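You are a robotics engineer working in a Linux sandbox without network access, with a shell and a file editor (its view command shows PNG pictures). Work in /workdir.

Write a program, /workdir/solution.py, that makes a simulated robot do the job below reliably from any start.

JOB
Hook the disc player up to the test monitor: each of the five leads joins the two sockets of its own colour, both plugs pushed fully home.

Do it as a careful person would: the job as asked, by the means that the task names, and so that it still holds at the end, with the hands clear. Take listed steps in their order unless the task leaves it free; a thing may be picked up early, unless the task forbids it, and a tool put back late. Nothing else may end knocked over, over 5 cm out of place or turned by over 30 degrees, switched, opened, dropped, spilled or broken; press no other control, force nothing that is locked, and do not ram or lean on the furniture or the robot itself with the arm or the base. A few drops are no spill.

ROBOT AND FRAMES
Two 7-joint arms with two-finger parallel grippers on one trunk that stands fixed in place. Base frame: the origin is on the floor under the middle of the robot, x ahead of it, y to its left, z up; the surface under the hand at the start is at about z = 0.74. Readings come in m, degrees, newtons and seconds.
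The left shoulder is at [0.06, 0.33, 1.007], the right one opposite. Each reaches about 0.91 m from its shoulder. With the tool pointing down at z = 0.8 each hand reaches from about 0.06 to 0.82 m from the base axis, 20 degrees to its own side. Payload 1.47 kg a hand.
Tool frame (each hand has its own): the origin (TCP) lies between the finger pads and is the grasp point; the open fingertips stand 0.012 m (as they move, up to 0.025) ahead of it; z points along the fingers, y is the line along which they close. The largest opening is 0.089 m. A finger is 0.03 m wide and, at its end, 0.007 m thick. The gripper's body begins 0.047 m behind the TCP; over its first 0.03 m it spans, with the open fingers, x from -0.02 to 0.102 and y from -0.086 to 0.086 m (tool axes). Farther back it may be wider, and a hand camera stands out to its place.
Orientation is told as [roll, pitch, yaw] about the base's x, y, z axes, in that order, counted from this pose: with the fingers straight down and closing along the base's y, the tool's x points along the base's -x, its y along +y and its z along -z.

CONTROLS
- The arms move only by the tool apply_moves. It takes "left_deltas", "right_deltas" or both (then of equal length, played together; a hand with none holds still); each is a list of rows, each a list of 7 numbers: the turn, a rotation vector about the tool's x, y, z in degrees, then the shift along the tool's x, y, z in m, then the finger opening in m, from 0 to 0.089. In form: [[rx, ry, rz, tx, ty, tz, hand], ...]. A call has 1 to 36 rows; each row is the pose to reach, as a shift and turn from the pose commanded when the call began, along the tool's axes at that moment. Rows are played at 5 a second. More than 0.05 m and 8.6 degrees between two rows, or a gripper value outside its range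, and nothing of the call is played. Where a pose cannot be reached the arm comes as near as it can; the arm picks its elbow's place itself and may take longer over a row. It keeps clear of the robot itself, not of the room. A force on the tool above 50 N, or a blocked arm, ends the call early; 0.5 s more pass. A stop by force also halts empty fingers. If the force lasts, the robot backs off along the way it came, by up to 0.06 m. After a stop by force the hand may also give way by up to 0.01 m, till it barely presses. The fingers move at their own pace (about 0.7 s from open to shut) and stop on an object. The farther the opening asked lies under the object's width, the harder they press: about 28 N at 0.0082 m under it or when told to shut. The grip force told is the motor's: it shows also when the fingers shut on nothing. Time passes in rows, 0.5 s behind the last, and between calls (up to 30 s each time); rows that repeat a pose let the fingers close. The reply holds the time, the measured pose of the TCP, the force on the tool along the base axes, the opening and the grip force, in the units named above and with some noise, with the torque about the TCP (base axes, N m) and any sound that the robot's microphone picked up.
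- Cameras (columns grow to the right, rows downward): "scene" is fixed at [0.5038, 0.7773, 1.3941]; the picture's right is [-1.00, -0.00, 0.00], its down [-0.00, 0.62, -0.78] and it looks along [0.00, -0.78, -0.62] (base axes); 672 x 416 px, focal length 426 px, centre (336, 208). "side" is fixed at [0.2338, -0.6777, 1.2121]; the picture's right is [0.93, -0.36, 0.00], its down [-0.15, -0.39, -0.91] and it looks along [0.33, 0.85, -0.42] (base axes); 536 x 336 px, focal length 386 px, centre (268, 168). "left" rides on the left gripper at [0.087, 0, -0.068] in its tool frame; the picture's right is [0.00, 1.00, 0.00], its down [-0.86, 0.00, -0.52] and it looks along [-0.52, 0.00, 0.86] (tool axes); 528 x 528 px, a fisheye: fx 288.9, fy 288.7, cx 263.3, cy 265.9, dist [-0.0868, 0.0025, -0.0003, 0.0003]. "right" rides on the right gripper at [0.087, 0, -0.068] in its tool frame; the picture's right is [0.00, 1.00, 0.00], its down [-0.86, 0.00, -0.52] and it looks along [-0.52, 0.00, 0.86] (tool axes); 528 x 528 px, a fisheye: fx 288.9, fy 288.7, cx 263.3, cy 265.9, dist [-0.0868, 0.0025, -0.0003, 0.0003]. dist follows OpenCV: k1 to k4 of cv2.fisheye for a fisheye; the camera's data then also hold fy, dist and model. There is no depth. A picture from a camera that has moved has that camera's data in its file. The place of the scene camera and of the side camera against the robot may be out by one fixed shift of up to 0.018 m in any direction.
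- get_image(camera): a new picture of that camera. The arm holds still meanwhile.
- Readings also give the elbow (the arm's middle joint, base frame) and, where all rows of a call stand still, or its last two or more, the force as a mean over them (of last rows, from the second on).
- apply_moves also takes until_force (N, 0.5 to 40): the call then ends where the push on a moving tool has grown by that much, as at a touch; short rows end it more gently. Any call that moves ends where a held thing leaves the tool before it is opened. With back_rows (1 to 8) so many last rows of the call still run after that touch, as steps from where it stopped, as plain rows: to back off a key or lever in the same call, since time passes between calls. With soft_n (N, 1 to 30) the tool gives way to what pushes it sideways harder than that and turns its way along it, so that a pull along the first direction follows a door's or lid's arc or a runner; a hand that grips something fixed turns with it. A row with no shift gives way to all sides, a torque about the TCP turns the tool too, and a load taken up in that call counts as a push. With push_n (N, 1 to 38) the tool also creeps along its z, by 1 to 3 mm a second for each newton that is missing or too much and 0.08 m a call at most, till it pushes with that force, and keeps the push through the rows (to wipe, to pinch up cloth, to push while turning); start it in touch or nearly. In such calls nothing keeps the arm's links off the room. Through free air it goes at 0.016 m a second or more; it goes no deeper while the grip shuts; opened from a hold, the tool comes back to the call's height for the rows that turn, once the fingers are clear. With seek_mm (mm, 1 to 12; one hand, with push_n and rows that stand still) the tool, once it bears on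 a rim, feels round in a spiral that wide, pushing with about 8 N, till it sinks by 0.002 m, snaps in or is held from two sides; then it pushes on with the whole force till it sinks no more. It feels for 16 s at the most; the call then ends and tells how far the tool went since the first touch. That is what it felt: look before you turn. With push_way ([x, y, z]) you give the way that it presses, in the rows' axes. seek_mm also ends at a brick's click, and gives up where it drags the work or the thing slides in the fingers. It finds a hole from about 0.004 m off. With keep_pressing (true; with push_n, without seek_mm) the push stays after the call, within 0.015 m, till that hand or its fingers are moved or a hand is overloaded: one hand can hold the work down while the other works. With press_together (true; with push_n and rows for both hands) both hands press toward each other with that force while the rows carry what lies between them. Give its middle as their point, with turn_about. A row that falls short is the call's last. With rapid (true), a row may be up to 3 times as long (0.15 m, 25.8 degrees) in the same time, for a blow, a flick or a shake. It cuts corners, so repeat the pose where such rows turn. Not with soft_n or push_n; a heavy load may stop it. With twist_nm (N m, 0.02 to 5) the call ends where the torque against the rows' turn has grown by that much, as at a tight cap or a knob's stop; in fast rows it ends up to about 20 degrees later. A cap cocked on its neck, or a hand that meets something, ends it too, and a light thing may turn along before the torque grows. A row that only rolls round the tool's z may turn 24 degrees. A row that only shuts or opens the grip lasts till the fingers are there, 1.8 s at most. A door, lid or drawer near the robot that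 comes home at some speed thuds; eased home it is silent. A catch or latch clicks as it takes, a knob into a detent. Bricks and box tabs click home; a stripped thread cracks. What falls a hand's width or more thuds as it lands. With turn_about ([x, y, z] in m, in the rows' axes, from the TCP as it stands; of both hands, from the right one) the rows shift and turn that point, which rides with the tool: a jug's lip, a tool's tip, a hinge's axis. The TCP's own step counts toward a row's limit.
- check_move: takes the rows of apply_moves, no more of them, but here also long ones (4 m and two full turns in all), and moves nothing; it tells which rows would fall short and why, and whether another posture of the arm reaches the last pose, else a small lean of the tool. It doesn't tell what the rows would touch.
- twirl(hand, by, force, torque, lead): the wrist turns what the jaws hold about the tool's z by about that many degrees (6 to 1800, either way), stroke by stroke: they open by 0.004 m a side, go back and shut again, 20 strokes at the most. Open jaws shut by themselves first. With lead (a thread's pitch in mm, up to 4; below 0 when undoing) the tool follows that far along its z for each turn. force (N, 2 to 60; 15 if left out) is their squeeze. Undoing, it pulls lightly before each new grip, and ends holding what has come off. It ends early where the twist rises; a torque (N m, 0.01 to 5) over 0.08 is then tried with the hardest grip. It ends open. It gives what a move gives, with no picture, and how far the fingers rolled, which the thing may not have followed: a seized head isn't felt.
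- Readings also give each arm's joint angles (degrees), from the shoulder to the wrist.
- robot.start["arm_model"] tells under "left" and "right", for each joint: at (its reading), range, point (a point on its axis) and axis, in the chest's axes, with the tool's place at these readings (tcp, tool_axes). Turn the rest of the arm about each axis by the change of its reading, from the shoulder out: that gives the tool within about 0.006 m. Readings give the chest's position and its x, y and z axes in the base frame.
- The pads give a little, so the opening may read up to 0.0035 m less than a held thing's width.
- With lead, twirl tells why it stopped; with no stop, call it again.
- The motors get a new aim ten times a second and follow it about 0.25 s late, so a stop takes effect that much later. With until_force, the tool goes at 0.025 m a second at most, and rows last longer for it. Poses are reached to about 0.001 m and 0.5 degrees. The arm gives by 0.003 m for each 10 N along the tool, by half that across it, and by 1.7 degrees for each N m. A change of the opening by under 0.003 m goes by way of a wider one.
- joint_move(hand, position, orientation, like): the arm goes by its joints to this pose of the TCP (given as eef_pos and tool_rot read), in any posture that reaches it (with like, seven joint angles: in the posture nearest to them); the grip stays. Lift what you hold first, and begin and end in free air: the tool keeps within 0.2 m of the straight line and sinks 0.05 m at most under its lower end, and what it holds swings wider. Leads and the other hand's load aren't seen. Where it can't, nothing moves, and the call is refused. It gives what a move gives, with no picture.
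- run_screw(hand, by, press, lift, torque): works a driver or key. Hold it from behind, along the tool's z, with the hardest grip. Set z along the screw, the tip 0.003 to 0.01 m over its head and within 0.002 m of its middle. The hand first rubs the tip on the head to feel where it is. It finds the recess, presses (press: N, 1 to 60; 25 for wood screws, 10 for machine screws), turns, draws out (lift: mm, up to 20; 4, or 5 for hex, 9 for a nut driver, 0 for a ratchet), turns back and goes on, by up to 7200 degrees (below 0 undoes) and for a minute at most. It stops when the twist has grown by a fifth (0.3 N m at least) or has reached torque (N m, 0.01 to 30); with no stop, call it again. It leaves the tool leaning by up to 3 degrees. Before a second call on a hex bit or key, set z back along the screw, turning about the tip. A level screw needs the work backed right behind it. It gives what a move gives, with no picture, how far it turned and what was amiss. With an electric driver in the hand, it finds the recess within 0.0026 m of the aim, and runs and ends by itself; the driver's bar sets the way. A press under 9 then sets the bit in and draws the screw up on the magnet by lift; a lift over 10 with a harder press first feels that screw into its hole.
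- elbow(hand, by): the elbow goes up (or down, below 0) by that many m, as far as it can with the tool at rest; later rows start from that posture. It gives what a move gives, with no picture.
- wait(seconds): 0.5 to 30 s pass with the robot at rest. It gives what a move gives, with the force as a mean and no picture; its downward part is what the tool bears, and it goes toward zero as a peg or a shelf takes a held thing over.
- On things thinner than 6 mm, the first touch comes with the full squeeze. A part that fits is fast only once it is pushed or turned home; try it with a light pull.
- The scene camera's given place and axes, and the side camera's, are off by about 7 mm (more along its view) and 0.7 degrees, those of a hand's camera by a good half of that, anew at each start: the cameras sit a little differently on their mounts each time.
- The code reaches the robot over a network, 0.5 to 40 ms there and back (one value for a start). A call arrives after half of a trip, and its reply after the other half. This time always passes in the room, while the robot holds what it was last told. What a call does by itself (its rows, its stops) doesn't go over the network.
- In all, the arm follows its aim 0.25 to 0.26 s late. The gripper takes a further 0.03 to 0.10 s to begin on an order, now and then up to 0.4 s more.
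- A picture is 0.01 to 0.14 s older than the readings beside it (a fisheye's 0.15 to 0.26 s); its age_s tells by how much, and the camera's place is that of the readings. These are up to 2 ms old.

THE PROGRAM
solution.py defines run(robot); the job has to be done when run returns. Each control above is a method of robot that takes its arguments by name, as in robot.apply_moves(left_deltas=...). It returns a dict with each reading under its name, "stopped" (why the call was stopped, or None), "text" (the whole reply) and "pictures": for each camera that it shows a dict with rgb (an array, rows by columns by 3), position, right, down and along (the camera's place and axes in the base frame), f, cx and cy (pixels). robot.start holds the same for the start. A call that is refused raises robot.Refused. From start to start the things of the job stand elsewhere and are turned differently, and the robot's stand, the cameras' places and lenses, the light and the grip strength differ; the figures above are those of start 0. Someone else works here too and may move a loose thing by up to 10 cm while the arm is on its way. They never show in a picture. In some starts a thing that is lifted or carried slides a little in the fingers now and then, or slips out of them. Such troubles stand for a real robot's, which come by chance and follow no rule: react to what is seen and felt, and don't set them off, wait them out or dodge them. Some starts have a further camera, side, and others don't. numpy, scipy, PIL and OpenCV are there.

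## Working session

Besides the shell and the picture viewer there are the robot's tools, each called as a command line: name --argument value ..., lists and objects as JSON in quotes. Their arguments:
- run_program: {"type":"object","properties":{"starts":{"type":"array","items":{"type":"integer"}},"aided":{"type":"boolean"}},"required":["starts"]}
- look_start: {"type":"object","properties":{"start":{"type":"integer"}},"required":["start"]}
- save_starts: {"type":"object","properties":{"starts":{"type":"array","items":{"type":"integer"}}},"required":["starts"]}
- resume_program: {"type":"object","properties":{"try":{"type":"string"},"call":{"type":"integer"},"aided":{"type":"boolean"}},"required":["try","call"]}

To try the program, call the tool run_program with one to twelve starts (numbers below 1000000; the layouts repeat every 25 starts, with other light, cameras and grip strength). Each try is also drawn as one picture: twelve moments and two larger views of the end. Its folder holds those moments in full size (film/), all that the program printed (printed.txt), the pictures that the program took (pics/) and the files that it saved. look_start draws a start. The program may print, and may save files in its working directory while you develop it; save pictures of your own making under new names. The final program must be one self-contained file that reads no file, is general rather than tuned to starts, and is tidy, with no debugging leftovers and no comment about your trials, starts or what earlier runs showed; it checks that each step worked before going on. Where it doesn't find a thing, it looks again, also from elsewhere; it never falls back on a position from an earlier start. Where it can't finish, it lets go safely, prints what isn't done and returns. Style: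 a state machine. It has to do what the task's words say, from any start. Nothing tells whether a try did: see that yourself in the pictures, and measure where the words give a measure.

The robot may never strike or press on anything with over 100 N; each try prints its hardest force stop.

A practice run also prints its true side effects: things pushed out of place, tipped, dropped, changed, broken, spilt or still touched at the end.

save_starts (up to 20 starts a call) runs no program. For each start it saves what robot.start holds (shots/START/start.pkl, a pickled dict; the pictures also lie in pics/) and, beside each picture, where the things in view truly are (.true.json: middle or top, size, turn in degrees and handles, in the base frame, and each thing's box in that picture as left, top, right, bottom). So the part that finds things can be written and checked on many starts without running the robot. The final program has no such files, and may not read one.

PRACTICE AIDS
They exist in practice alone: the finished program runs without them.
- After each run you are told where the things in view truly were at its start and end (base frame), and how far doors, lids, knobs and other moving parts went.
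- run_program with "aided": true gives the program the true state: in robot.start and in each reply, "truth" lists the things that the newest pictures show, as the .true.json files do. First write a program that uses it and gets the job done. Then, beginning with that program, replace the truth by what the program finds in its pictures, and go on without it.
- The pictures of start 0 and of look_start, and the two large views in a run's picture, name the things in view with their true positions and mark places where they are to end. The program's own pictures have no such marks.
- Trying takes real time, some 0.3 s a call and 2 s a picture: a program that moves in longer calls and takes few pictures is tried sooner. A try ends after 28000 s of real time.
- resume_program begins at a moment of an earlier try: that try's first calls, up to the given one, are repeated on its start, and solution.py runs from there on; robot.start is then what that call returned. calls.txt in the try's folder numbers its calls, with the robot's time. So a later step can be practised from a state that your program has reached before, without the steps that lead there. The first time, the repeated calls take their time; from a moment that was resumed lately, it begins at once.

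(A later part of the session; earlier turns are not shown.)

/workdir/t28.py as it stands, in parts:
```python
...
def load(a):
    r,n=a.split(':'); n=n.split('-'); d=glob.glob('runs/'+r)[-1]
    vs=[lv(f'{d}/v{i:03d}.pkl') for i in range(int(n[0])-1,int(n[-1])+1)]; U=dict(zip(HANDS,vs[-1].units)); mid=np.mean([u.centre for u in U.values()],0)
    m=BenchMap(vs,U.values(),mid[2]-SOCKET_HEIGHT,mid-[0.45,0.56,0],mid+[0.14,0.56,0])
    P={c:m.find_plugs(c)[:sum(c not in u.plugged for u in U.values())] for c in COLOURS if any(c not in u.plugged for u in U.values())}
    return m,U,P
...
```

```bash
cd /workdir; cat devlog.py lg.py; ls runs | tail -14; grep -n "VIEW" runs/018_start76/log.txt | head -30 | cut -c1-260
```

```text
import pickle as _pk, time as _tm
_LOG=open('log.txt','w'); _T0=_tm.time()
def log(*a):
    _LOG.write(' '.join(str(np.round(x,4)) if isinstance(x,(np.ndarray,float,np.floating)) else str(x) for x in a)+'\n'); _LOG.flush()
class _Spy:
    def __init__(s,robot): s.r=robot; s.start=robot.start; s.Refused=robot.Refused; s.n=0; s.calls=0; s.truth=None
    def __getattr__(s,k):
        f=getattr(s.r,k)
        def g(**kw):
            r=f(**kw); s.calls+=1
            if k=='get_image': s.truth=r.get('truth'); return r
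            hs=[h for h in HANDS if h+'_deltas' in kw or kw.get('hand')==h]
            ex=[l for l in r['text'].split('\n') if not l.startswith(('left_','right_','time','chest','left joints','right joints'))]
            log('   #%d t=%.1f'%(s.calls,r['time']),k[:5],{a:b for a,b in kw.items() if not a.endswith('deltas')} or '',*['%s n%d %s %s F%s w%.4f'%(h[0],len(kw.get(h+'_deltas',[])),r[h+'_eef_pos'],r[h+'_tool_rot'],r.get(h+'_mean force',r[h+'_force']),r[h+'_width']) for h in hs],ex or '')
            return r
        return g
_look=Rig.look; _init=Rig.__init__
def _newinit(s,robot): _init(s,_Spy(robot))
def _newlook(s,hand):
    v=_look(s,hand); R=s.robot
    d=dict(hand=hand,picture=dict(rgb=cv2.imencode('.png',v.rgb)[1],f=v.focal[0],fy=v.focal[1],cx=v.centre[0],cy=v.centre[1],dist=v.dist,position=v.given_at,right=v.given_axes[:,0],down=v.given_axes[:,1],along=v.given_axes[:,2]),tool=(v.tool.at,*v.tool.angles),opening=v.opening,mount=s.mount[hand],truth=R.truth,units=[(u.centre,u.yaw,u.colours,u.has_screen,set(u.plugged)) for u in getattr(s,'dev_units',{}).values()])
    _pk.dump(d,open('v%03d.pkl'%R.n,'wb')); log('   #%d VIEW'%R.calls,R.n,hand,'real %.0f'%(_tm.time()-_T0),[round(x) for x in s.reading[hand+'_joint angles']],round(s.reading[hand+'_elbow'][2],2)); v.number=R.n; R.n+=1
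    return v
Rig.__init__=_newinit; Rig.look=_newlook

import sys as _sys
def _traced(name,tag):
    f=getattr(Job,name)
    def g(s,*a):
        fr=_sys._getframe(1); k=fr.f_code.co_name
        if k!='lay_down': log(tag,'%s+%d'%(k,fr.f_lineno-fr.f_code.co_firstlineno))
        return f(s,*a)
    setattr(Job,name,g)
_traced('give_up_grip','GIVE UP'); _traced('back_out','BACK OUT')
_CAP=3300
_plan=Job.plan
def _capped(s):
    if _tm.time()-_T0>_CAP or s.rig.reading['time']-s.robot.start['time']>1100:
        print('DEV CAP'); return State.DONE
    return _plan(s)
Job.plan=_capped
_run=Job.run
def _guarded(s):
    try: _run(s)
    except Exception:
        import traceback; log(traceback.format_exc()); print(traceback.format_exc())
    print('sim',s.rig.reading['time'],'real',round(_tm.time()-_T0),dict((k.name,v) for k,v in s.rounds.items()))
Job.run=_guarded
import sys,glob,re
d=sorted(glob.glob('runs/'+sys.argv[1]))[-1]
out=[];cur='';n=0
for l in open(d+'/log.txt'):
    l=l.rstrip()
    if 'VIEW' in l: n=int(l.split()[2]); continue
    if l.startswith('   #'):
        call=l.split()[0]
        if 'stopped' in l and 'as much as was asked' not in l: cur+=' !STOP('+call+')'
        m=re.search(r"heard: ([a-z ]*)",l)
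        if m and m.group(1)!='snap': cur+=' ('+m.group(1)+')'
        continue
    f=lambda s:' '.join('%.3f'%float(x) if abs(float(x))<1 else '%.0f'%float(x) for x in re.findall(r'-?\d+\.?\d*(?:e[-+]\d+)?',s))
    if l.startswith('STEP'):
        p=l.split(); print(cur); cur=f'{call} v{n} {p[1]} {p[2][0]} '+f(' '.join(p[3:]).split('Plug')[0])+(' '+l.split('cable')[1].split()[0] if 'cable' in l else '')+(' TO '+f(l.split('array')[1].split('score')[0]) if 'Plug' in l else '')
    elif l.startswith('plugs'):
        if not l.endswith('missing 0'): cur+=' miss'+l.split()[-1]+f'@v{n}'
    elif l.startswith('pushed'): cur+=' d%.0f'%float(l.split('[')[1].split()[0])
    elif l.startswith('seated'): cur+=' seat '+l.split('[')[1].split()[0]+'/'+l.split()[-1]
    elif l.startswith('room'): cur+=' '+l.replace('np.float64','').replace('room ','').replace(' ','').replace('0.0','')
    elif l.startswith('NOTE level'): cur+=' L'+l[11:].replace(' ','')
    elif l.startswith('unit ['): cur+=f' v{n}'
    elif l.startswith(('GIVE','BACK','unit not','unit moved','Trace','NOTE')): cur+=f' <{l[:100]} {call} v{n}>'
    elif l.startswith('STATE'):
        s=l.split()[1]
        if s in('LAY_DOWN','RESEAT','CHECK','TIP_UNIT'): cur+=' '+s
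print(cur)
017_start69
017_start70
018_start55
018_start59
018_start72
018_start73
018_start74
018_start75
018_start76
018_start77
018_start79
018_start82
018_start83
018_start86
3:   #2 VIEW 0 left real 6 [-52, -16, 60, 134, 19, 33, 175] 1.3
4:   #3 VIEW 1 right real 10 [30, 4, 0, 120, -18, 38, -138] 1.29
7:   #5 VIEW 2 left real 16 [-68, -11, 69, 120, 12, 64, 175] 1.3
8:   #6 VIEW 3 right real 19 [33, 9, 5, 105, -1, 66, -142] 1.29
10:   #8 VIEW 4 left real 23 [-97, -47, 103, 124, 34, 40, 175] 1.2
11:   #9 VIEW 5 right real 27 [42, 29, -1, 98, -27, 62, -116] 1.24
13:   #11 VIEW 6 left real 32 [-108, -29, 116, 131, 64, 21, 138] 1.25
14:   #12 VIEW 7 right real 36 [37, 21, -2, 118, -34, 24, -116] 1.26
16:   #14 VIEW 8 left real 40 [-117, -90, 80, 104, 88, 98, 176] 1.01
17:   #15 VIEW 9 right real 42 [27, 32, 4, 97, -2, 52, -109] 1.23
19:   #17 VIEW 10 left real 47 [-118, -91, 82, 100, 89, 98, 141] 1.01
20:   #18 VIEW 11 right real 49 [22, 37, 12, 92, -9, 52, -143] 1.21
36:   #20 VIEW 12 left real 60 [-122, -77, 62, 109, 67, 111, 122] 1.09
38:   #22 VIEW 13 right real 65 [-39, 55, 100, 99, -54, 93, -116] 1.19
43:   #24 VIEW 14 right real 75 [-19, 61, 67, 82, -57, 75, -38] 1.13
57:   #34 VIEW 15 right real 122 [-9, 67, 74, 72, -62, 84, -118] 1.11
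78:   #46 VIEW 16 right real 180 [-3, 68, 70, 60, -60, 86, -125] 1.1
83:   #48 VIEW 17 left real 185 [-122, -77, 62, 109, 67, 111, 122] 1.1
84:   #49 VIEW 18 right real 187 [-41, 49, 97, 100, -49, 88, -119] 1.2
89:   #51 VIEW 19 right real 197 [-37, 49, 68, 105, -51, 64, -40] 1.19
103:   #61 VIEW 20 right real 247 [-12, 67, 74, 75, -59, 73, -119] 1.11
126:   #75 VIEW 21 right real 305 [-10, 68, 71, 69, -56, 72, -125] 1.1
131:   #77 VIEW 22 left real 309 [-122, -77, 62, 109, 67, 110, 122] 1.1
132:   #78 VIEW 23 right real 311 [-41, 46, 95, 100, -46, 86, -120] 1.21
137:   #80 VIEW 24 left real 320 [-127, -100, 59, 111, 89, 123, 176] 0.98
146:   #86 VIEW 25 left real 331 [-130, -89, 54, 108, 77, 124, 118] 1.04
147:   #87 VIEW 26 right real 333 [-41, 46, 95, 100, -46, 86, -121] 1.21
152:   #89 VIEW 27 left real 342 [-128, -102, 57, 111, 90, 124, 176] 0.97
161:   #95 VIEW 28 left real 351 [-130, -89, 54, 107, 76, 124, 118] 1.04
162:   #96 VIEW 29 right real 353 [-41, 46, 95, 100, -46, 86, -121] 1.22
```

```bash
cd /workdir; head -3 runs/018_start76/log.txt | cut -c1-300; ls runs/018_start76 | head; head -5 runs/018_start76/calls.txt | cut -c1-200; for d in runs/01[5678]*; do echo -n "$d "; grep -m1 "VIEW 0 " $d/log.txt | sed 's/.*real [0-9]* //' | tr '\n' ' '; grep -m1 "VIEW 1 " $d/log.txt | sed 's/.*real [0-9]* //'| tr '\n' ' '; grep -m1 "VIEW 12 " $d/log.txt | sed 's/.*real [0-9]* //'| tr '\n' ' ';  grep -m1 "VIEW 13 " $d/log.txt | sed 's/.*real [0-9]* //'; done; ls shots | tr '\n' ' '
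```

```text
STATE FIND_UNITS
   #1 t=2.1 apply  l n8 [0.5495, 0.2607, 0.9608] [0.0, -22.0, 0.0] F[0.65, 0.55, -0.18] w0.0888 r n8 [0.5497, -0.0801, 0.9605] [-0.1, -22.0, 0.0] F[0.52, 0.16, -0.15] w0.0887 
   #2 VIEW 0 left real 6 [-52, -16, 60, 134, 19, 33, 175] 1.3
calls.txt
film
film.png
log.txt
pics
printed.txt
solution.py
v000.pkl
v001.pkl
v002.pkl
1 2.1 s apply_moves
2 2.2 s get_image
3 3.0 s get_image
4 4.8 s apply_moves
5 4.8 s get_image
runs/015_start28 [89, -32, -73, 131, -52, 47, -134] 1.26 [52, 4, -23, 120, -15, 38, -140] 1.3 [97, -55, -72, 112, -51, 92, -145] 1.19 [-51, 37, 94, 105, -37, 80, -130] 1.24
runs/015_start46 [32, -9, -23, 135, -13, 32, -162] 1.3 [87, 7, -58, 121, -8, 37, -144] 1.29 [107, -57, -72, 110, -53, 93, -136] 1.18 [55, 1, -40, 110, 1, 69, -165] 1.3
runs/015_start49 [55, -11, -45, 134, -20, 33, -156] 1.3 [55, 4, -25, 121, -15, 37, -140] 1.3 [108, -56, -72, 111, -52, 92, -136] 1.19 [119, -54, -74, 108, -51, 91, -127] 1.19
runs/015_start50 [75, -19, -63, 134, -35, 38, -146] 1.29 [34, 4, -4, 121, -18, 38, -138] 1.3 [-79, 58, 110, 111, -53, 94, -141] 1.18 [-55, 47, 101, 106, -46, 87, -126] 1.21
runs/015_start51 [77, -18, -65, 133, -34, 37, -147] 1.29 [33, 4, -3, 120, -17, 38, -138] 1.29 [94, -58, -71, 110, -53, 94, -149] 1.18 [-40, 55, 101, 99, -54, 93, -116] 1.18
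runs/015_start52 [54, -11, -44, 134, -20, 33, -156] 1.31 [88, 7, -60, 121, -8, 37, -144] 1.29 [114, -57, -72, 110, -53, 93, -129] 1.18 [112, -55, -72, 111, -52, 92, -131] 1.19
runs/015_start54 [32, -8, -24, 134, -12, 33, -162] 1.31 [86, 7, -58, 121, -8, 36, -144] 1.29 [111, -55, -73, 110, -52, 92, -132] 1.19 [116, -56, -73, 108, -53, 93, -130] 1.18
runs/015_start55 [50, -11, -40, 134, -19, 34, -157] 1.3 [31, 4, -1, 120, -18, 38, -138] 1.3 [-88, 56, 108, 111, -52, 92, -151] 1.18 [-39, 55, 100, 99, -54, 93, -116] 1.18
runs/015_start56 [43, -10, -34, 135, -16, 32, -159] 1.3 [88, 7, -60, 121, -8, 36, -144] 1.3 [116, -56, -73, 108, -53, 93, -130] 1.18 [113, -58, -72, 108, -54, 94, -132] 1.18
runs/015_start57 [92, -34, -75, 130, -55, 49, -132] 1.26 [42, 3, -12, 121, -16, 38, -139] 1.3 [94, -58, -71, 111, -53, 94, -148] 1.18 [-40, 56, 101, 99, -55, 94, -116] 1.18
runs/015_start58 [95, -42, -75, 129, -62, 55, -129] 1.23 [83, 6, -54, 121, -10, 37, -143] 1.3 [104, -58, -73, 108, -54, 94, -143] 1.17 [89, 16, -75, 105, 17, 72, -171] 1.28
runs/015_start64 [61, -13, -50, 134, -23, 34, -154] 1.3 [25, 4, 5, 121, -18, 38, -138] 1.3 [-84, 57, 111, 114, -52, 93, -143] 1.18 [-53, 49, 103, 107, -48, 88, -122] 1.21
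runs/016_start55 [-87, 54, 107, 110, -51, 91, -151] 1.19 [-39, 53, 99, 99, -52, 91, -117] 1.19 runs/017_start53 [32, -8, -23, 134, -12, 32, -162] 1.3 [54, 4, -25, 120, -15, 38, -140] 1.29 [-82, 58, 110, 112, -54, 94, -143] 1.18 [-52, 33, 93, 106, -34, 78, -132] 1.25
runs/017_start55 [50, -11, -40, 134, -19, 34, -157] 1.3 [31, 4, -1, 120, -18, 38, -138] 1.3 [-88, 56, 108, 111, -52, 92, -151] 1.18 [-40, 54, 100, 99, -53, 92, -116] 1.19
runs/017_start56 [43, -10, -34, 135, -16, 32, -159] 1.3 [88, 7, -60, 121, -8, 36, -144] 1.3 [116, -57, -73, 108, -54, 94, -129] 1.18 [113, -56, -73, 108, -53, 93, -132] 1.18
runs/017_start59 [58, -11, -48, 134, -21, 34, -156] 1.3 [51, 4, -21, 120, -15, 37, -139] 1.29 [109, -58, -73, 108, -54, 94, -136] 1.18 [-64, 30, 95, 108, -31, 77, -141] 1.26
runs/017_start60 [91, -36, -74, 130, -56, 50, -132] 1.25 [42, 4, -12, 120, -16, 38, -138] 1.29 [99, -58, -70, 113, -53, 94, -141] 1.18 [-58, 33, 96, 109, -33, 78, -133] 1.26
runs/017_start62 [56, -11, -45, 134, -21, 34, -156] 1.3 [54, 4, -24, 120, -15, 38, -140] 1.3 [-66, 56, 104, 103, -54, 94, -138] 1.18 [-56, 39, 92, 102, -40, 82, -137] 1.23
runs/017_start63 [51, -10, -41, 134, -18, 33, -158] 1.3 [89, 7, -60, 121, -8, 37, -144] 1.29 [-69, 10, 83, 111, -11, 70, -162] 1.29 [39, 1, -29, 111, 0, 68, -171] 1.3
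runs/017_start65 [77, -18, -66, 133, -33, 37, -147] 1.29 [36, 4, -6, 120, -17, 38, -138] 1.3 [102, -56, -74, 108, -53, 93, -144] 1.18 [-46, 54, 100, 99, -53, 92, -123] 1.19
runs/017_start66 [33, -9, -24, 134, -13, 32, -162] 1.3 [88, 7, -59, 121, -7, 37, -145] 1.29 [103, -59, -68, 114, -53, 94, -135] 1.17 [121, -58, -71, 110, -54, 94, -122] 1.18
runs/017_start67 [66, -13, -55, 133, -25, 34, -152] 1.3 [59, 4, -30, 120, -14, 37, -141] 1.29 [108, -58, -72, 108, -54, 94, -136] 1.18 [-64, 25, 92, 108, -26, 74, -144] 1.27
runs/017_start69 [85, -25, -71, 132, -44, 42, -140] 1.28 [34, 4, -4, 120, -17, 38, -138] 1.3 [95, -58, -71, 111, -53, 93, -147] 1.18 [-43, 56, 102, 102, -55, 93, -116] 1.18
runs/017_start70 [82, -25, -69, 132, -43, 42, -140] 1.28 [47, 4, -18, 121, -16, 37, -139] 1.3 [102, -57, -71, 110, -53, 93, -141] 1.18 [-54, 42, 97, 105, -42, 83, -129] 1.23
runs/018_start55 [50, -11, -40, 134, -19, 34, -157] 1.3 [31, 4, -1, 120, -18, 38, -138] 1.3 [-88, 55, 108, 111, -52, 92, -151] 1.19 [-39, 55, 100, 99, -54, 93, -116] 1.18
runs/018_start59 [58, -11, -48, 134, -21, 34, -156] 1.3 [51, 4, -21, 120, -16, 38, -139] 1.29 [108, -55, -74, 109, -52, 92, -138] 1.19 [-66, 28, 94, 109, -29, 75, -143] 1.27
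runs/018_start72 [58, -11, -48, 134, -22, 34, -156] 1.3 [51, 4, -21, 121, -16, 37, -139] 1.3 [-79, 58, 108, 109, -54, 94, -143] 1.18 [-51, 42, 96, 104, -42, 83, -128] 1.23
runs/018_start73 [54, -10, -44, 134, -20, 33, -157] 1.3 [61, 5, -32, 120, -14, 37, -140] 1.3 [114, -56, -73, 109, -52, 92, -131] 1.19 [113, -55, -73, 110, -52, 92, -131] 1.19
runs/018_start74 [56, -11, -46, 135, -21, 33, -156] 1.3 [62, 5, -33, 120, -13, 37, -141] 1.3 [109, -58, -72, 110, -54, 94, -135] 1.18 [120, -57, -73, 108, -53, 93, -126] 1.18
runs/018_start75 [82, -23, -69, 132, -41, 40, -142] 1.28 [33, 4, -3, 121, -17, 38, -138] 1.3 [100, -57, -71, 112, -52, 93, -141] 1.18 [-55, 47, 101, 106, -46, 86, -126] 1.21
runs/018_start76 [-52, -16, 60, 134, 19, 33, 175] 1.3 [30, 4, 0, 120, -18, 38, -138] 1.29 [-122, -77, 62, 109, 67, 111, 122] 1.09 [-39, 55, 100, 99, -54, 93, -116] 1.19
runs/018_start77 [43, -9, -34, 134, -15, 32, -161] 1.3 [89, 7, -60, 121, -8, 36, -145] 1.3 [115, -56, -73, 109, -53, 93, -130] 1.18 [112, -58, -71, 110, -53, 94, -130] 1.18
runs/018_start79 [43, -9, -33, 134, -15, 33, -160] 1.3 [55, 4, -25, 120, -15, 38, -140] 1.29 [111, -56, -72, 111, -52, 92, -132] 1.18 [114, -56, -72, 110, -52, 93, -130] 1.18
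runs/018_start82 [54, -10, -45, 134, -19, 33, -157] 1.3 [31, 4, -1, 120, -17, 38, -139] 1.3 [-86, 57, 109, 110, -53, 93, -149] 1.18 [-39, 55, 100, 98, -54, 94, -117] 1.18
runs/018_start83 [70, -15, -59, 133, -28, 35, -150] 1.3 [38, 4, -8, 120, -17, 38, -139] 1.3 [-78, 55, 106, 108, -52, 92, -144] 1.19 [-48, 54, 101, 101, -53, 92, -122] 1.19
runs/018_start86 [74, -17, -63, 133, -32, 36, -148] 1.3 [77, -21, -72, 121, -21, 67, -165] 1.29 [-28, 54, 95, 91, -54, 93, -114] 1.18 [-16, 59, 63, 81, -54, 73, -20] 1.14
0 1 10 11 12 13 14 15 16 17 18 19 2 20 21 22 23 24 3 4 5 6 7 8 9 
```

```bash
cd /workdir; python3 -c "
import pickle,glob,numpy as np
s=pickle.load(open('shots/0/start.pkl','rb'))
print(s.keys())
for h in ('left','right'):
    m=s['arm_model'][h]
    print(h, m.keys() if hasattr(m,'keys') else type(m))
    print(m)
for i in range(25):
    s=pickle.load(open(f'shots/{i}/start.pkl','rb'))
    print(i,[round(x) for x in s['left_joint angles']],[round(x) for x in s['right_joint angles']],np.round(s['left_eef_pos'],2),np.round(s['right_eef_pos'],2),s['left_tool_rot'])
"; grep VIEW runs/018_start55/log.txt | sed -n 11,20p
```

```text
dict_keys(['stopped', 'text', 'time', 'left_eef_pos', 'left_tool_rot', 'left_force', 'left_moment', 'left_width', 'left_gripper_force', 'left_joint angles', 'left_elbow', 'right_eef_pos', 'right_tool_rot', 'right_force', 'right_moment', 'right_width', 'right_gripper_force', 'right_joint angles', 'right_elbow', 'chest position', 'chest axes', 'pictures', 'arm_model'])
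left dict_keys(['at', 'range', 'point', 'axis', 'slides', 'tcp', 'tool_axes'])
{'at': [85.28, -32.89, -49.38, 118.72, -24.49, 84.6, -136.63], 'range': [[-175.0, 175.0], [-116.0, 118.0], [-175.0, 175.0], [-3.0, 181.0], [-175.0, 175.0], [-95.0, 178.0], [-175.0, 175.0]], 'point': [[0.06, 0.33, 0.0], [0.06, 0.33, 0.0], [0.0469, 0.4885, 0.246], [0.089, 0.4632, 0.2646], [0.3639, 0.2481, 0.3028], [0.3639, 0.2481, 0.3028], [0.4192, 0.1959, 0.2058]], 'axis': [[0.0, 0.0, -1.0], [0.9966, 0.0823, 0.0], [0.0447, -0.5411, -0.8398], [0.5963, 0.6888, -0.4121], [-0.7243, 0.6831, 0.0936], [0.6861, 0.7275, 0.0006], [-0.0008, 0.0, 1.0]], 'slides': [False, False, False, False, False, False, False], 'tcp': [0.4194, 0.196, 0.056], 'tool_axes': [[-1.0, -0.0008, -0.0008], [-0.0008, 1.0, 0.0], [0.0008, 0.0, -1.0]]}
right dict_keys(['at', 'range', 'point', 'axis', 'slides', 'tcp', 'tool_axes'])
{'at': [58.45, -21.49, -19.78, 114.21, -7.14, 86.14, -139.6], 'range': [[-175.0, 175.0], [-116.0, 118.0], [-175.0, 175.0], [-3.0, 181.0], [-175.0, 175.0], [-95.0, 178.0], [-175.0, 175.0]], 'point': [[0.06, -0.33, 0.0], [0.06, -0.33, 0.0], [0.0038, -0.4215, 0.2726], [0.043, -0.3916, 0.2907], [0.3134, -0.174, 0.3444], [0.3134, -0.174, 0.3444], [0.3712, -0.1247, 0.2474]], 'axis': [[0.0, 0.0, 1.0], [-0.8522, 0.5233, 0.0], [-0.1917, -0.3121, 0.9305], [-0.6371, 0.7608, 0.124], [0.7595, 0.647, -0.0672], [-0.6485, 0.7613, -0.0001], [0.0001, 0.0, -1.0]], 'slides': [False, False, False, False, False, False, False], 'tcp': [0.3712, -0.1247, 0.0977], 'tool_axes': [[-1.0, -0.0004, -0.0001], [-0.0004, 1.0, 0.0], [0.0001, 0.0, -1.0]]}
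0 [85, -33, -49, 119, -24, 85, -137] [58, -22, -20, 114, -7, 86, -140] [0.42 0.2  1.06] [ 0.37 -0.12  1.1 ] [0.0, 0.0, 0.1]
1 [60, -36, -22, 118, -13, 96, -140] [56, -19, -18, 116, -6, 82, -140] [0.34 0.2  1.14] [ 0.38 -0.11  1.08] [0.0, 0.0, 0.0]
2 [62, -11, -31, 112, -6, 78, -148] [81, -30, -48, 123, -22, 78, -139] [0.44 0.13 1.06] [ 0.42 -0.19  1.03] [0.0, 0.0, 0.0]
3 [84, -40, -46, 118, -28, 92, -135] [27, -2, 5, 108, 0, 75, -148] [0.4  0.23 1.09] [ 0.46 -0.08  1.04] [0.0, -0.1, 0.1]
4 [61, -31, -23, 119, -12, 90, -139] [64, -32, -25, 119, -13, 90, -138] [0.35 0.17 1.11] [ 0.35 -0.17  1.11] [0.0, 0.0, 0.0]
5 [66, -40, -35, 116, -22, 98, -145] [45, -16, -7, 113, -2, 82, -142] [0.37 0.27 1.13] [ 0.38 -0.09  1.09] [0.0, 0.0, 0.0]
6 [39, -17, -14, 116, -4, 81, -154] [81, -30, -46, 116, -21, 86, -140] [0.43 0.18 1.08] [ 0.42 -0.2   1.08] [0.0, 0.0, 0.0]
7 [82, -41, -48, 124, -29, 86, -135] [23, 0, 4, 106, 0, 74, -152] [0.4  0.23 1.05] [ 0.48 -0.11  1.03] [0.0, -0.1, 0.1]
8 [54, -26, -41, 122, -17, 78, -161] [30, -5, 0, 111, 0, 74, -150] [0.44 0.31 1.04] [ 0.45 -0.1   1.04] [0.0, 0.0, 0.0]
9 [56, -25, -18, 112, -8, 92, -141] [56, -21, -18, 114, -6, 86, -140] [0.36 0.15 1.13] [ 0.37 -0.12  1.11] [0.0, 0.0, 0.0]
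10 [85, -43, -44, 113, -29, 100, -135] [83, -18, -49, 113, -14, 80, -142] [0.39 0.25 1.13] [ 0.44 -0.15  1.06] [0.0, -0.1, 0.1]
11 [-56, -20, 32, 110, 10, 86, 154] [37, -11, 2, 105, 0, 86, -141] [0.44 0.44 1.11] [ 0.39 -0.07  1.11] [0.0, 0.0, 0.0]
12 [65, -26, -44, 115, -18, 84, -154] [82, -29, -48, 118, -21, 83, -139] [0.45 0.26 1.08] [ 0.42 -0.19  1.06] [0.0, 0.0, 0.0]
13 [61, -27, -22, 115, -10, 90, -139] [60, -28, -22, 118, -10, 88, -139] [0.36 0.15 1.12] [ 0.36 -0.16  1.11] [0.0, 0.0, 0.0]
14 [85, -35, -48, 117, -25, 88, -136] [45, -16, -7, 117, -2, 79, -142] [0.42 0.2  1.08] [ 0.38 -0.09  1.06] [0.0, -0.1, 0.0]
15 [70, -37, -28, 117, -17, 97, -135] [47, -16, -9, 110, -2, 85, -142] [0.34 0.19 1.14] [ 0.38 -0.1   1.1 ] [0.0, 0.0, 0.0]
16 [84, -34, -50, 123, -26, 82, -136] [46, -8, -16, 114, -2, 74, -150] [0.42 0.2  1.04] [ 0.45 -0.12  1.04] [0.0, 0.0, 0.0]
17 [61, -28, -22, 115, -10, 91, -139] [59, -27, -22, 121, -10, 84, -139] [0.36 0.16 1.12] [ 0.36 -0.15  1.08] [0.0, 0.0, 0.0]
18 [65, -46, -35, 124, -25, 96, -144] [36, -10, 4, 108, 1, 82, -140] [0.36 0.29 1.1 ] [ 0.39 -0.05  1.08] [0.0, 0.0, 0.1]
19 [65, -42, -35, 123, -23, 93, -144] [43, -13, -4, 116, -1, 77, -141] [0.37 0.28 1.1 ] [ 0.38 -0.08  1.06] [0.0, 0.0, 0.0]
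20 [61, -32, -23, 122, -12, 88, -139] [45, -16, -8, 116, -2, 80, -142] [0.35 0.17 1.1 ] [ 0.38 -0.09  1.07] [0.0, 0.0, 0.0]
21 [69, -25, -40, 124, -16, 75, -144] [84, -21, -51, 118, -16, 76, -141] [0.42 0.19 1.03] [ 0.44 -0.15  1.04] [0.1, -0.2, 0.1]
22 [76, -42, -43, 124, -27, 90, -138] [46, -14, -7, 115, -2, 79, -141] [0.39 0.25 1.07] [ 0.38 -0.08  1.07] [0.0, 0.0, 0.1]
23 [39, -17, -3, 116, -1, 82, -144] [78, -35, -45, 122, -24, 85, -139] [0.38 0.11 1.08] [ 0.41 -0.22  1.06] [0.0, 0.0, 0.1]
24 [71, -23, -46, 120, -17, 78, -149] [64, -31, -25, 120, -12, 89, -138] [0.45 0.22 1.04] [ 0.35 -0.17  1.1 ] [0.0, 0.0, 0.0]
   #17 VIEW 10 left real 42 [-2, 23, 5, 114, -3, 42, -175] 1.26
   #18 VIEW 11 right real 45 [22, 40, 10, 86, -8, 54, -145] 1.19
   #21 VIEW 12 left real 57 [-88, 55, 108, 111, -52, 92, -151] 1.19
   #23 VIEW 13 right real 61 [-39, 55, 100, 99, -54, 93, -116] 1.18
   #25 VIEW 14 left real 71 [-47, 56, 68, 94, -55, 70, -74] 1.15
   #36 VIEW 15 left real 119 [-87, 57, 108, 110, -53, 93, -150] 1.18
   #37 VIEW 16 right real 121 [-39, 54, 100, 99, -54, 93, -116] 1.18
   #39 VIEW 17 right real 131 [-25, 60, 67, 85, -56, 73, -36] 1.14
   #49 VIEW 18 right real 180 [-16, 70, 77, 74, -63, 75, -119] 1.1
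   #62 VIEW 19 right real 227 [-12, 72, 74, 65, -61, 76, -126] 1.09
```

```bash
cd /workdir; python3 lg.py 018_start55 | cut -c1-220; grep -n -B9 -m2 "GIVE UP take_plug+32" runs/018_start55/log.txt | cut -c1-220; python3 - <<'E'
s=open('/workdir/solution.py').read().split('\n')
i=[k for k,l in enumerate(s) if 'def take_plug' in l][0]
print(s[i+31]);print(s[i+32])
E
```

```text
#22 v13 blue l 0.647 0.309 0.744 73 0.000 0.000 CABLE TO 0.537 0.222 73 LAY_DOWN
#35 v16 blue r 0.643 -0.127 0.747 -96 0.000 10 (25,046,) L-0.5F4 v18 d7 seat -0.86/0.96
#63 v21 green r 0.573 -0.173 0.747 -90 8 10 (25,067,) L1.4F6 v23 d6 seat -0.09/0.97
#91 v26 orange l 0.548 0.430 0.747 78 0.000 -0.000 (25,046,) L-0.6F6 v28 d-1 d6 seat -0.65/0.96
#119 v31 orange r 0.600 -0.061 0.747 -90 8 10 (25,067,) L1.5F5 v33 d7 seat 0.43/0.97
#149 v36 white r 0.502 -0.099 0.747 -90 12 15 (25,077,) L2.4F6 v38 d-1 d-1 !STOP(#169) <NOTE sought [ 6.796  -0.3288  1.3524] #169 v38> d7 seat -1.15/0.96
#178 v41 white l 0.518 0.449 0.747 72 0.000 -0.000 (25,046,) L-0.3F4 v43 d-0 d-1 !STOP(#199) <NOTE sought [ 7.1178  0.8572 -0.1709] #199 v43> d7 seat -0.8/0.97
#207 v46 red r 0.410 -0.149 0.747 -96 0.000 0.000 (25,046,) L-0.4F5 v48 d6 seat -0.4/0.97
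#236 v51 red l 0.447 0.351 0.747 96 0.000 -0.000 (25,046,) L-0.5F4 v53 d5 seat -0.49/0.97
#262 v56 blue l 0.572 0.298 0.744 51 0.000 0.000 CABLE TO 0.552 0.298 96 <GIVE UP take_cable+11 #265 v57>
#268 v59 blue l 0.610 0.349 0.747 54 0.000 0.000 PIN TO 0.543 0.390 96 (09,046,) <GIVE UP take_plug+32 #277 v60>
#280 v62 blue l 0.610 0.349 0.747 54 0.000 0.000 PIN TO 0.543 0.390 96 (09,046,) <GIVE UP take_plug+32 #289 v63>
#293 v65 blue l 0.612 0.349 0.747 54 0.000 0.000 PIN TO 0.543 0.390 96 (09,046,) <GIVE UP take_plug+32 #302 v66>
#305 v68 blue l 0.612 0.347 0.747 54 0.000 0.000 PIN TO 0.543 0.390 96 (09,046,) <GIVE UP take_plug+32 #314 v69>
#317 v71 green l 0.598 0.359 0.747 72 0.000 0.000 PIN TO 0.575 0.420 92 (09,046,) <GIVE UP take_plug+32 #326 v72>
#329 v74 green l 0.598 0.361 0.747 72 0.000 0.000 PIN TO 0.575 0.420 92 (09,046,) <GIVE UP take_plug+32 #338 v75>
#341 v77 green l 0.600 0.359 0.747 72 0.000 0.000 PIN TO 0.564 0.400 94 (09,046,) LAY_DOWN
#355 v80 green l 0.568 0.369 0.747 96 0.000 0.000 (25,046,) L-0.5F7 v82 d5 seat -0.41/0.97
#382 v85 blue l 0.616 0.389 0.747 54 0.000 0.000 (18,046,) L-0.1F3 v87 d6 seat -0.48/0.96 CHECK seat -0.4/0.96 seat -0.49/0.96 seat -0.06/0.97 seat 0.46/0.96 seat -0.79/0.96 seat -0.7/0.96 seat -0.05/0.96 seat -0.23/0.97
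435-   #271 t=471.1 apply  l n11 [0.6093, 0.3474, 0.8336] [0.0, 0.0, 53.6] F[0.23, -0.01, -0.05] w0.0251 
436-   #272 VIEW 60 left real 1191 [-57, 49, 69, 104, -52, 65, -96] 1.18
437-refined [0.6071 0.3493 0.7467] 52.7306 0.9484 by [-0.0029  0.0004  0.    ]
438-room (0.009, 0.0046, 0.0)
439-   #273 t=472.6 apply  l n2 [0.6268, 0.3739, 0.8099] [0.0, 0.0, 53.0] F[-1.1, -0.6, 0.6] w0.0099 
440-   #274 t=473.9 apply {'until_force': 6} l n4 [0.6255, 0.3752, 0.7901] [0.0, -0.1, 53.1] F[-0.2, -0.7, -0.3] w0.0099 
441-   #275 t=475.4 apply {'until_force': 6} l n5 [0.6266, 0.374, 0.7714] [0.0, 0.0, 53.1] F[0.0, 0.4, 0.6] w0.0099 
442-   #276 t=476.5 apply  l n3 [0.6256, 0.3749, 0.7708] [0.0, -0.1, 53.1] F[0.17, 0.03, -0.09] w0.0099 
443-   #277 t=477.8 apply  l n3 [0.6262, 0.3749, 0.7718] [0.0, -0.1, 53.1] F[0.34, 0.88, 1.67] w0.0000 
444:GIVE UP take_plug+32
--
454-   #283 t=489.0 apply  l n11 [0.6127, 0.3487, 0.8316] [-0.1, 0.1, 53.9] F[0.05, -0.44, -0.02] w0.0244 
455-   #284 VIEW 63 left real 1228 [-56, 48, 66, 104, -50, 63, -97] 1.19
456-refined [0.6082 0.3495 0.7467] 53.2852 0.9481 by [-0.0019  0.0006  0.    ]
457-room (0.009, 0.0046, 0.0)
458-   #285 t=490.5 apply  l n2 [0.6267, 0.3715, 0.8104] [-0.1, -0.3, 53.4] F[-1.0, -0.4, -0.9] w0.0095 
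459-   #286 t=492.0 apply {'until_force': 6} l n5 [0.6263, 0.3749, 0.7905] [-0.1, -0.3, 53.4] F[0.6, 0.0, 0.2] w0.0095 
460-   #287 t=493.5 apply {'until_force': 6} l n5 [0.6253, 0.3735, 0.7698] [-0.1, -0.3, 53.4] F[-0.7, -0.3, -0.7] w0.0095 
461-   #288 t=494.6 apply  l n3 [0.627, 0.3749, 0.7712] [-0.1, -0.3, 53.4] F[0.03, 0.58, 0.11] w0.0095 
462-   #289 t=495.9 apply  l n3 [0.6274, 0.3753, 0.7714] [-0.1, -0.3, 53.4] F[0.31, 0.12, 0.83] w0.0000 
463:GIVE UP take_plug+32
        if not (self.holds_cable(hand) if step.hold is Hold.PIN else self.holds_plug(hand)):
            return self.give_up_grip()
```

```bash
cd /workdir; python3 lg.py 018_start76 | cut -c1-260 | head -12; cat t11.py; cat t27.py; sed -n 19,36p runs/018_start76/log.txt | cut -c1-250
```

```text
#21 v13 blue r 0.634 -0.082 0.746 -90 0.000 0.000 (18,046,14.0) L2.9F9 v15 d-3 d-1 !STOP(#41) <NOTE sought [ 9.6038 -2.4316 -0.471 ] #41 v15> d10 seat -0.24/0.96
#47 v18 orange r 0.580 -0.158 0.746 -90 0.000 10 (25,046,) L-0.1F5 v20 d-2 d-2 !STOP(#68) <NOTE sought [ 6.9466 -2.8105 -0.3181] #68 v20> d7 seat -0.3/0.96
#76 v23 orange l 0.578 0.344 0.746 102 0.000 -0.000 (25,046,)
#85 v26 orange l 0.578 0.344 0.746 102 0.000 -0.000 (25,046,)
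#94 v29 green r 0.560 -0.074 0.746 -84 0.000 10 (25,046,) L-0.2F6 v31 d-3 d-3 !STOP(#115) <NOTE sought [ 5.4465 -3.051  -0.5404] #115 v31> d5 seat -0.69/0.97
#125 v34 orange l 0.574 0.352 0.746 114 0.000 -0.000 (25,046,)
#133 v37 orange l 0.574 0.352 0.746 114 0.000 -0.000 (25,046,)
#142 v40 white r 0.530 -0.140 0.746 -84 8 10 (25,067,) L1.8F7 v42 d-1 d-1 !STOP(#164) <NOTE sought [ 7.3409 -2.4837 -0.0527] #164 v42> d7 seat -0.37/0.96
#172 v45 orange l 0.574 0.352 0.746 114 0.000 -0.000 (25,046,)
#181 v48 orange l 0.574 0.352 0.746 114 0.000 -0.000 (25,046,)
#190 v51 white l 0.507 0.424 0.746 66 0.000 -0.000 (25,046,) L10.7F5 <GIVE UP take_plug+32 #202 v52>
from dev import *
import re
for d in sorted(glob.glob('runs/'+sys.argv[1]+'*')):
    if not d[-1].isdigit(): continue
    L=open(d+'/log.txt').read().split('\n'); print(d,[l for l in L if l.startswith('units')])
    for i,l in enumerate(L):
        if 'VIEW' in l: n=int(l.split()[2])
        if l.startswith('STEP'): col=l.split()[1]
        if l.startswith('refined'):
            at=np.array(re.search(r'\[(.*?)\]',l).group(1).split(),float); v0=lv(f'{d}/v{n:03d}.pkl')
        if l.startswith('STATE CARRY') and 'w0.01' in L[i-1] and not L[i-2].startswith('BACK'):
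            m=re.findall(r'\[(.*?)\]',L[i-1]); p=np.array(eval(m[0])); r=Rotation.from_euler('xyz',eval(m[1]),degrees=True).as_matrix()@TOOL_DOWN
            g=Pose.from_axes(p,r); mid=g.to_tool(at)*[1,0,1]; w=L[i-1].split('w')[-1][:6]
        if l.startswith('STATE INSERT'):
            v=lv(f'{d}/v{n:03d}.pkl'); pl=[t for t in v.truth if t['name']==col+' plug']
            res=[]
            for k in L[i+1:]:
                if k.startswith('STATE'): break
                if k.startswith('pushed'): res.append(np.array(k.split('[')[1].strip('] ').split(),float).round(1).tolist())
            if not pl: print(n,'no truth'); continue
            t=min(pl,key=lambda t:norm(np.array(t['centre'])-v.tool.at))
            t0=min([t for t in v0.truth if t['name']==col+' plug'],key=lambda t:norm(np.array(t['centre'])-at))
            e=(np.array(t['centre'])-v.tool.to_base(mid))*1000
            print('%3d'%n,v.hand[0],col[:3],'w',w,'roll %3.0f'%v.tool.roll,'err',e.round(1),'tilt',t['tilt'],'| pick err',((np.array(t0['centre'])-at)*1000).round(1),t0['tilt'],res[0] if len(res)==1 else ('MISS',[r[0] for r in res]))
# true pin error at the socket
from dev import *
import re
import dev; dev.log=lambda *a:None
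rows=[]
for d in sorted(glob.glob('runs/'+sys.argv[1]+'*')):
    if not d[-1].isdigit(): continue
    L=open(d+'/log.txt').read().split('\n')
    for i,l in enumerate(L):
        if 'VIEW' in l: n=int(l.split()[2])
        if l.startswith('STEP'): col=l.split()[1]
        if l.startswith('aimed'):
            v=lv(f'{d}/v{n:03d}.pkl'); pl=[t for t in v.truth if t['name']==col+' plug']
            if not pl: continue
            t=min(pl,key=lambda t:norm(np.array(t['centre'])-v.tool.at))
            mid=v.tool.to_tool(t['centre'])
            m=re.findall(r'\[(.*?)\]',L[i-1]); g=Pose.from_axes(np.array(eval(m[0])),Rotation.from_euler('xyz',eval(m[1]),degrees=True).as_matrix()@TOOL_DOWN)
            u=v.units[HANDS.index(v.hand)]
            tu=[t for t in v.truth if t['name']==('test monitor' if u.has_screen else 'disc player')]
            if len(rows)==0 and len(sys.argv)>2: print(tu,[t['name'] for t in v.truth])
            pin=g.to_base(mid)+PIN_TIP*(u.inward*np.sin(np.radians(t['tilt']))+UP*np.cos(np.radians(t['tilt'])))
            e=(pin-u.socket(col))@u.frame.T*1000; e[2]=(pin[2]-0.772)*1000
            res=[]
            for k in L[i+1:]:
                if k.startswith('STATE'): break
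                if k.startswith('pushed'): res.append(float(k.split('[')[1].split()[0]))
            rows.append((int(d.split('start')[1]),n,v.hand=='right',*e,t['tilt'],(u.centre[2]-0.772)*1000,len(res),(g.to_base(mid)[2]-u.centre[2])*1000))
R=np.array(rows); np.set_printoptions(precision=2,suppress=True,linewidth=150)
ok=np.abs(R[:,6]-90)<6
print(len(R),'mean x,y,z,tilt,h,tries,zmid',R[ok,3:].mean(0),'sd',R[ok,3:].std(0),'miss',(R[:,8]>1).sum(),'seek',(R[:,8]>2).sum())
for k,nm in ((0,'left'),(1,'right')): print(nm,R[ok&(R[:,2]==k),3:].mean(0))
print('by h',[(lo,int(s.sum()),(R[s,8]>1).mean().round(2),R[s,3].mean().round(1),R[s,5].mean().round(1)) for lo in (-1,0,0.5,1) for s in [ok&(R[:,7]>=lo)&(R[:,7]<{-1:0,0:.5,.5:1,1:9}[lo])] if s.any()])
print('miss z',np.sort(R[ok&(R[:,8]>1),5]).round(1)); print('hit z pct',np.percentile(R[ok&(R[:,8]==1),5],[2,10,50,90,98]))
   #17 VIEW 10 left real 47 [-118, -91, 82, 100, 89, 98, 141] 1.01
   #18 VIEW 11 right real 49 [22, 37, 12, 92, -9, 52, -143] 1.21
calibrate [-5.8, -0.4, -0.2, -6.0, 7.0, 2.9, 710.0, 289.4, 771.5, 2329.7] [0.5, 0.1, -2.4, 2.0] [240, 157, 240, 166, 214] fit 0.24 1.0
rims [  3. 185. 175. 189. 234.]
rims [185. 174. 197. 234. 222.]
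rims [174. 191. 234. 222.   5.]
row ('orange', 'white', 'red', 'blue', 'green') [1. 1. 1. 1. 1.]
calibrate [5.9, 1.1, -6.3, 0.8, -2.8, 0.6, 672.4, -8.1, 772.8, -3307.6] [-2.3, 2.1] [206, 110, 201, 140, 186] fit 0.15 0.95
rims [ 11.   4. 223. 186. 178.]
rims [  0. 239. 192. 177. 177.]
rims [239. 191. 177. 179. 111.]
row ('red', 'blue', 'orange', 'green', 'white') [1.   1.   1.   1.   0.95]
calibrate [-4.3, 0.0, -0.7, -5.1, 5.4, 2.2, 709.5, 290.5, -316.2, 2431.6] [0.1, -0.3, -1.0, 0.7] [240, 154, 240, 167, 212] fit 0.3 0.99
calibrate [4.9, 0.1, -5.1, 0.9, -0.1, 3.0, 673.1, 24.2, 772.8, -3784.0] [-1.0, -0.4, 1.6] [239, 102, 206, 173, 179] fit 0.15 0.98
units [(array([0.7095, 0.2905, 0.7721]), 2.4, False), (array([0.6731, 0.0242, 0.7721]), -3.8, True)]
STATE PLAN
   #19 t=17.8 apply  l n9 [0.511, 0.408, 1.001] [0.2, 0.1, 0.0] F[-0.44, 0.3, 0.02] w0.0888 r n9 [0.5122, -0.0922, 0.9996] [-0.2, 0.0, -0.1] F[-0.53, -0.27, 0.42] w0.0887 
   #20 VIEW 12 left real 60 [-122, -77, 62, 109, 67, 111, 122] 1.09
```

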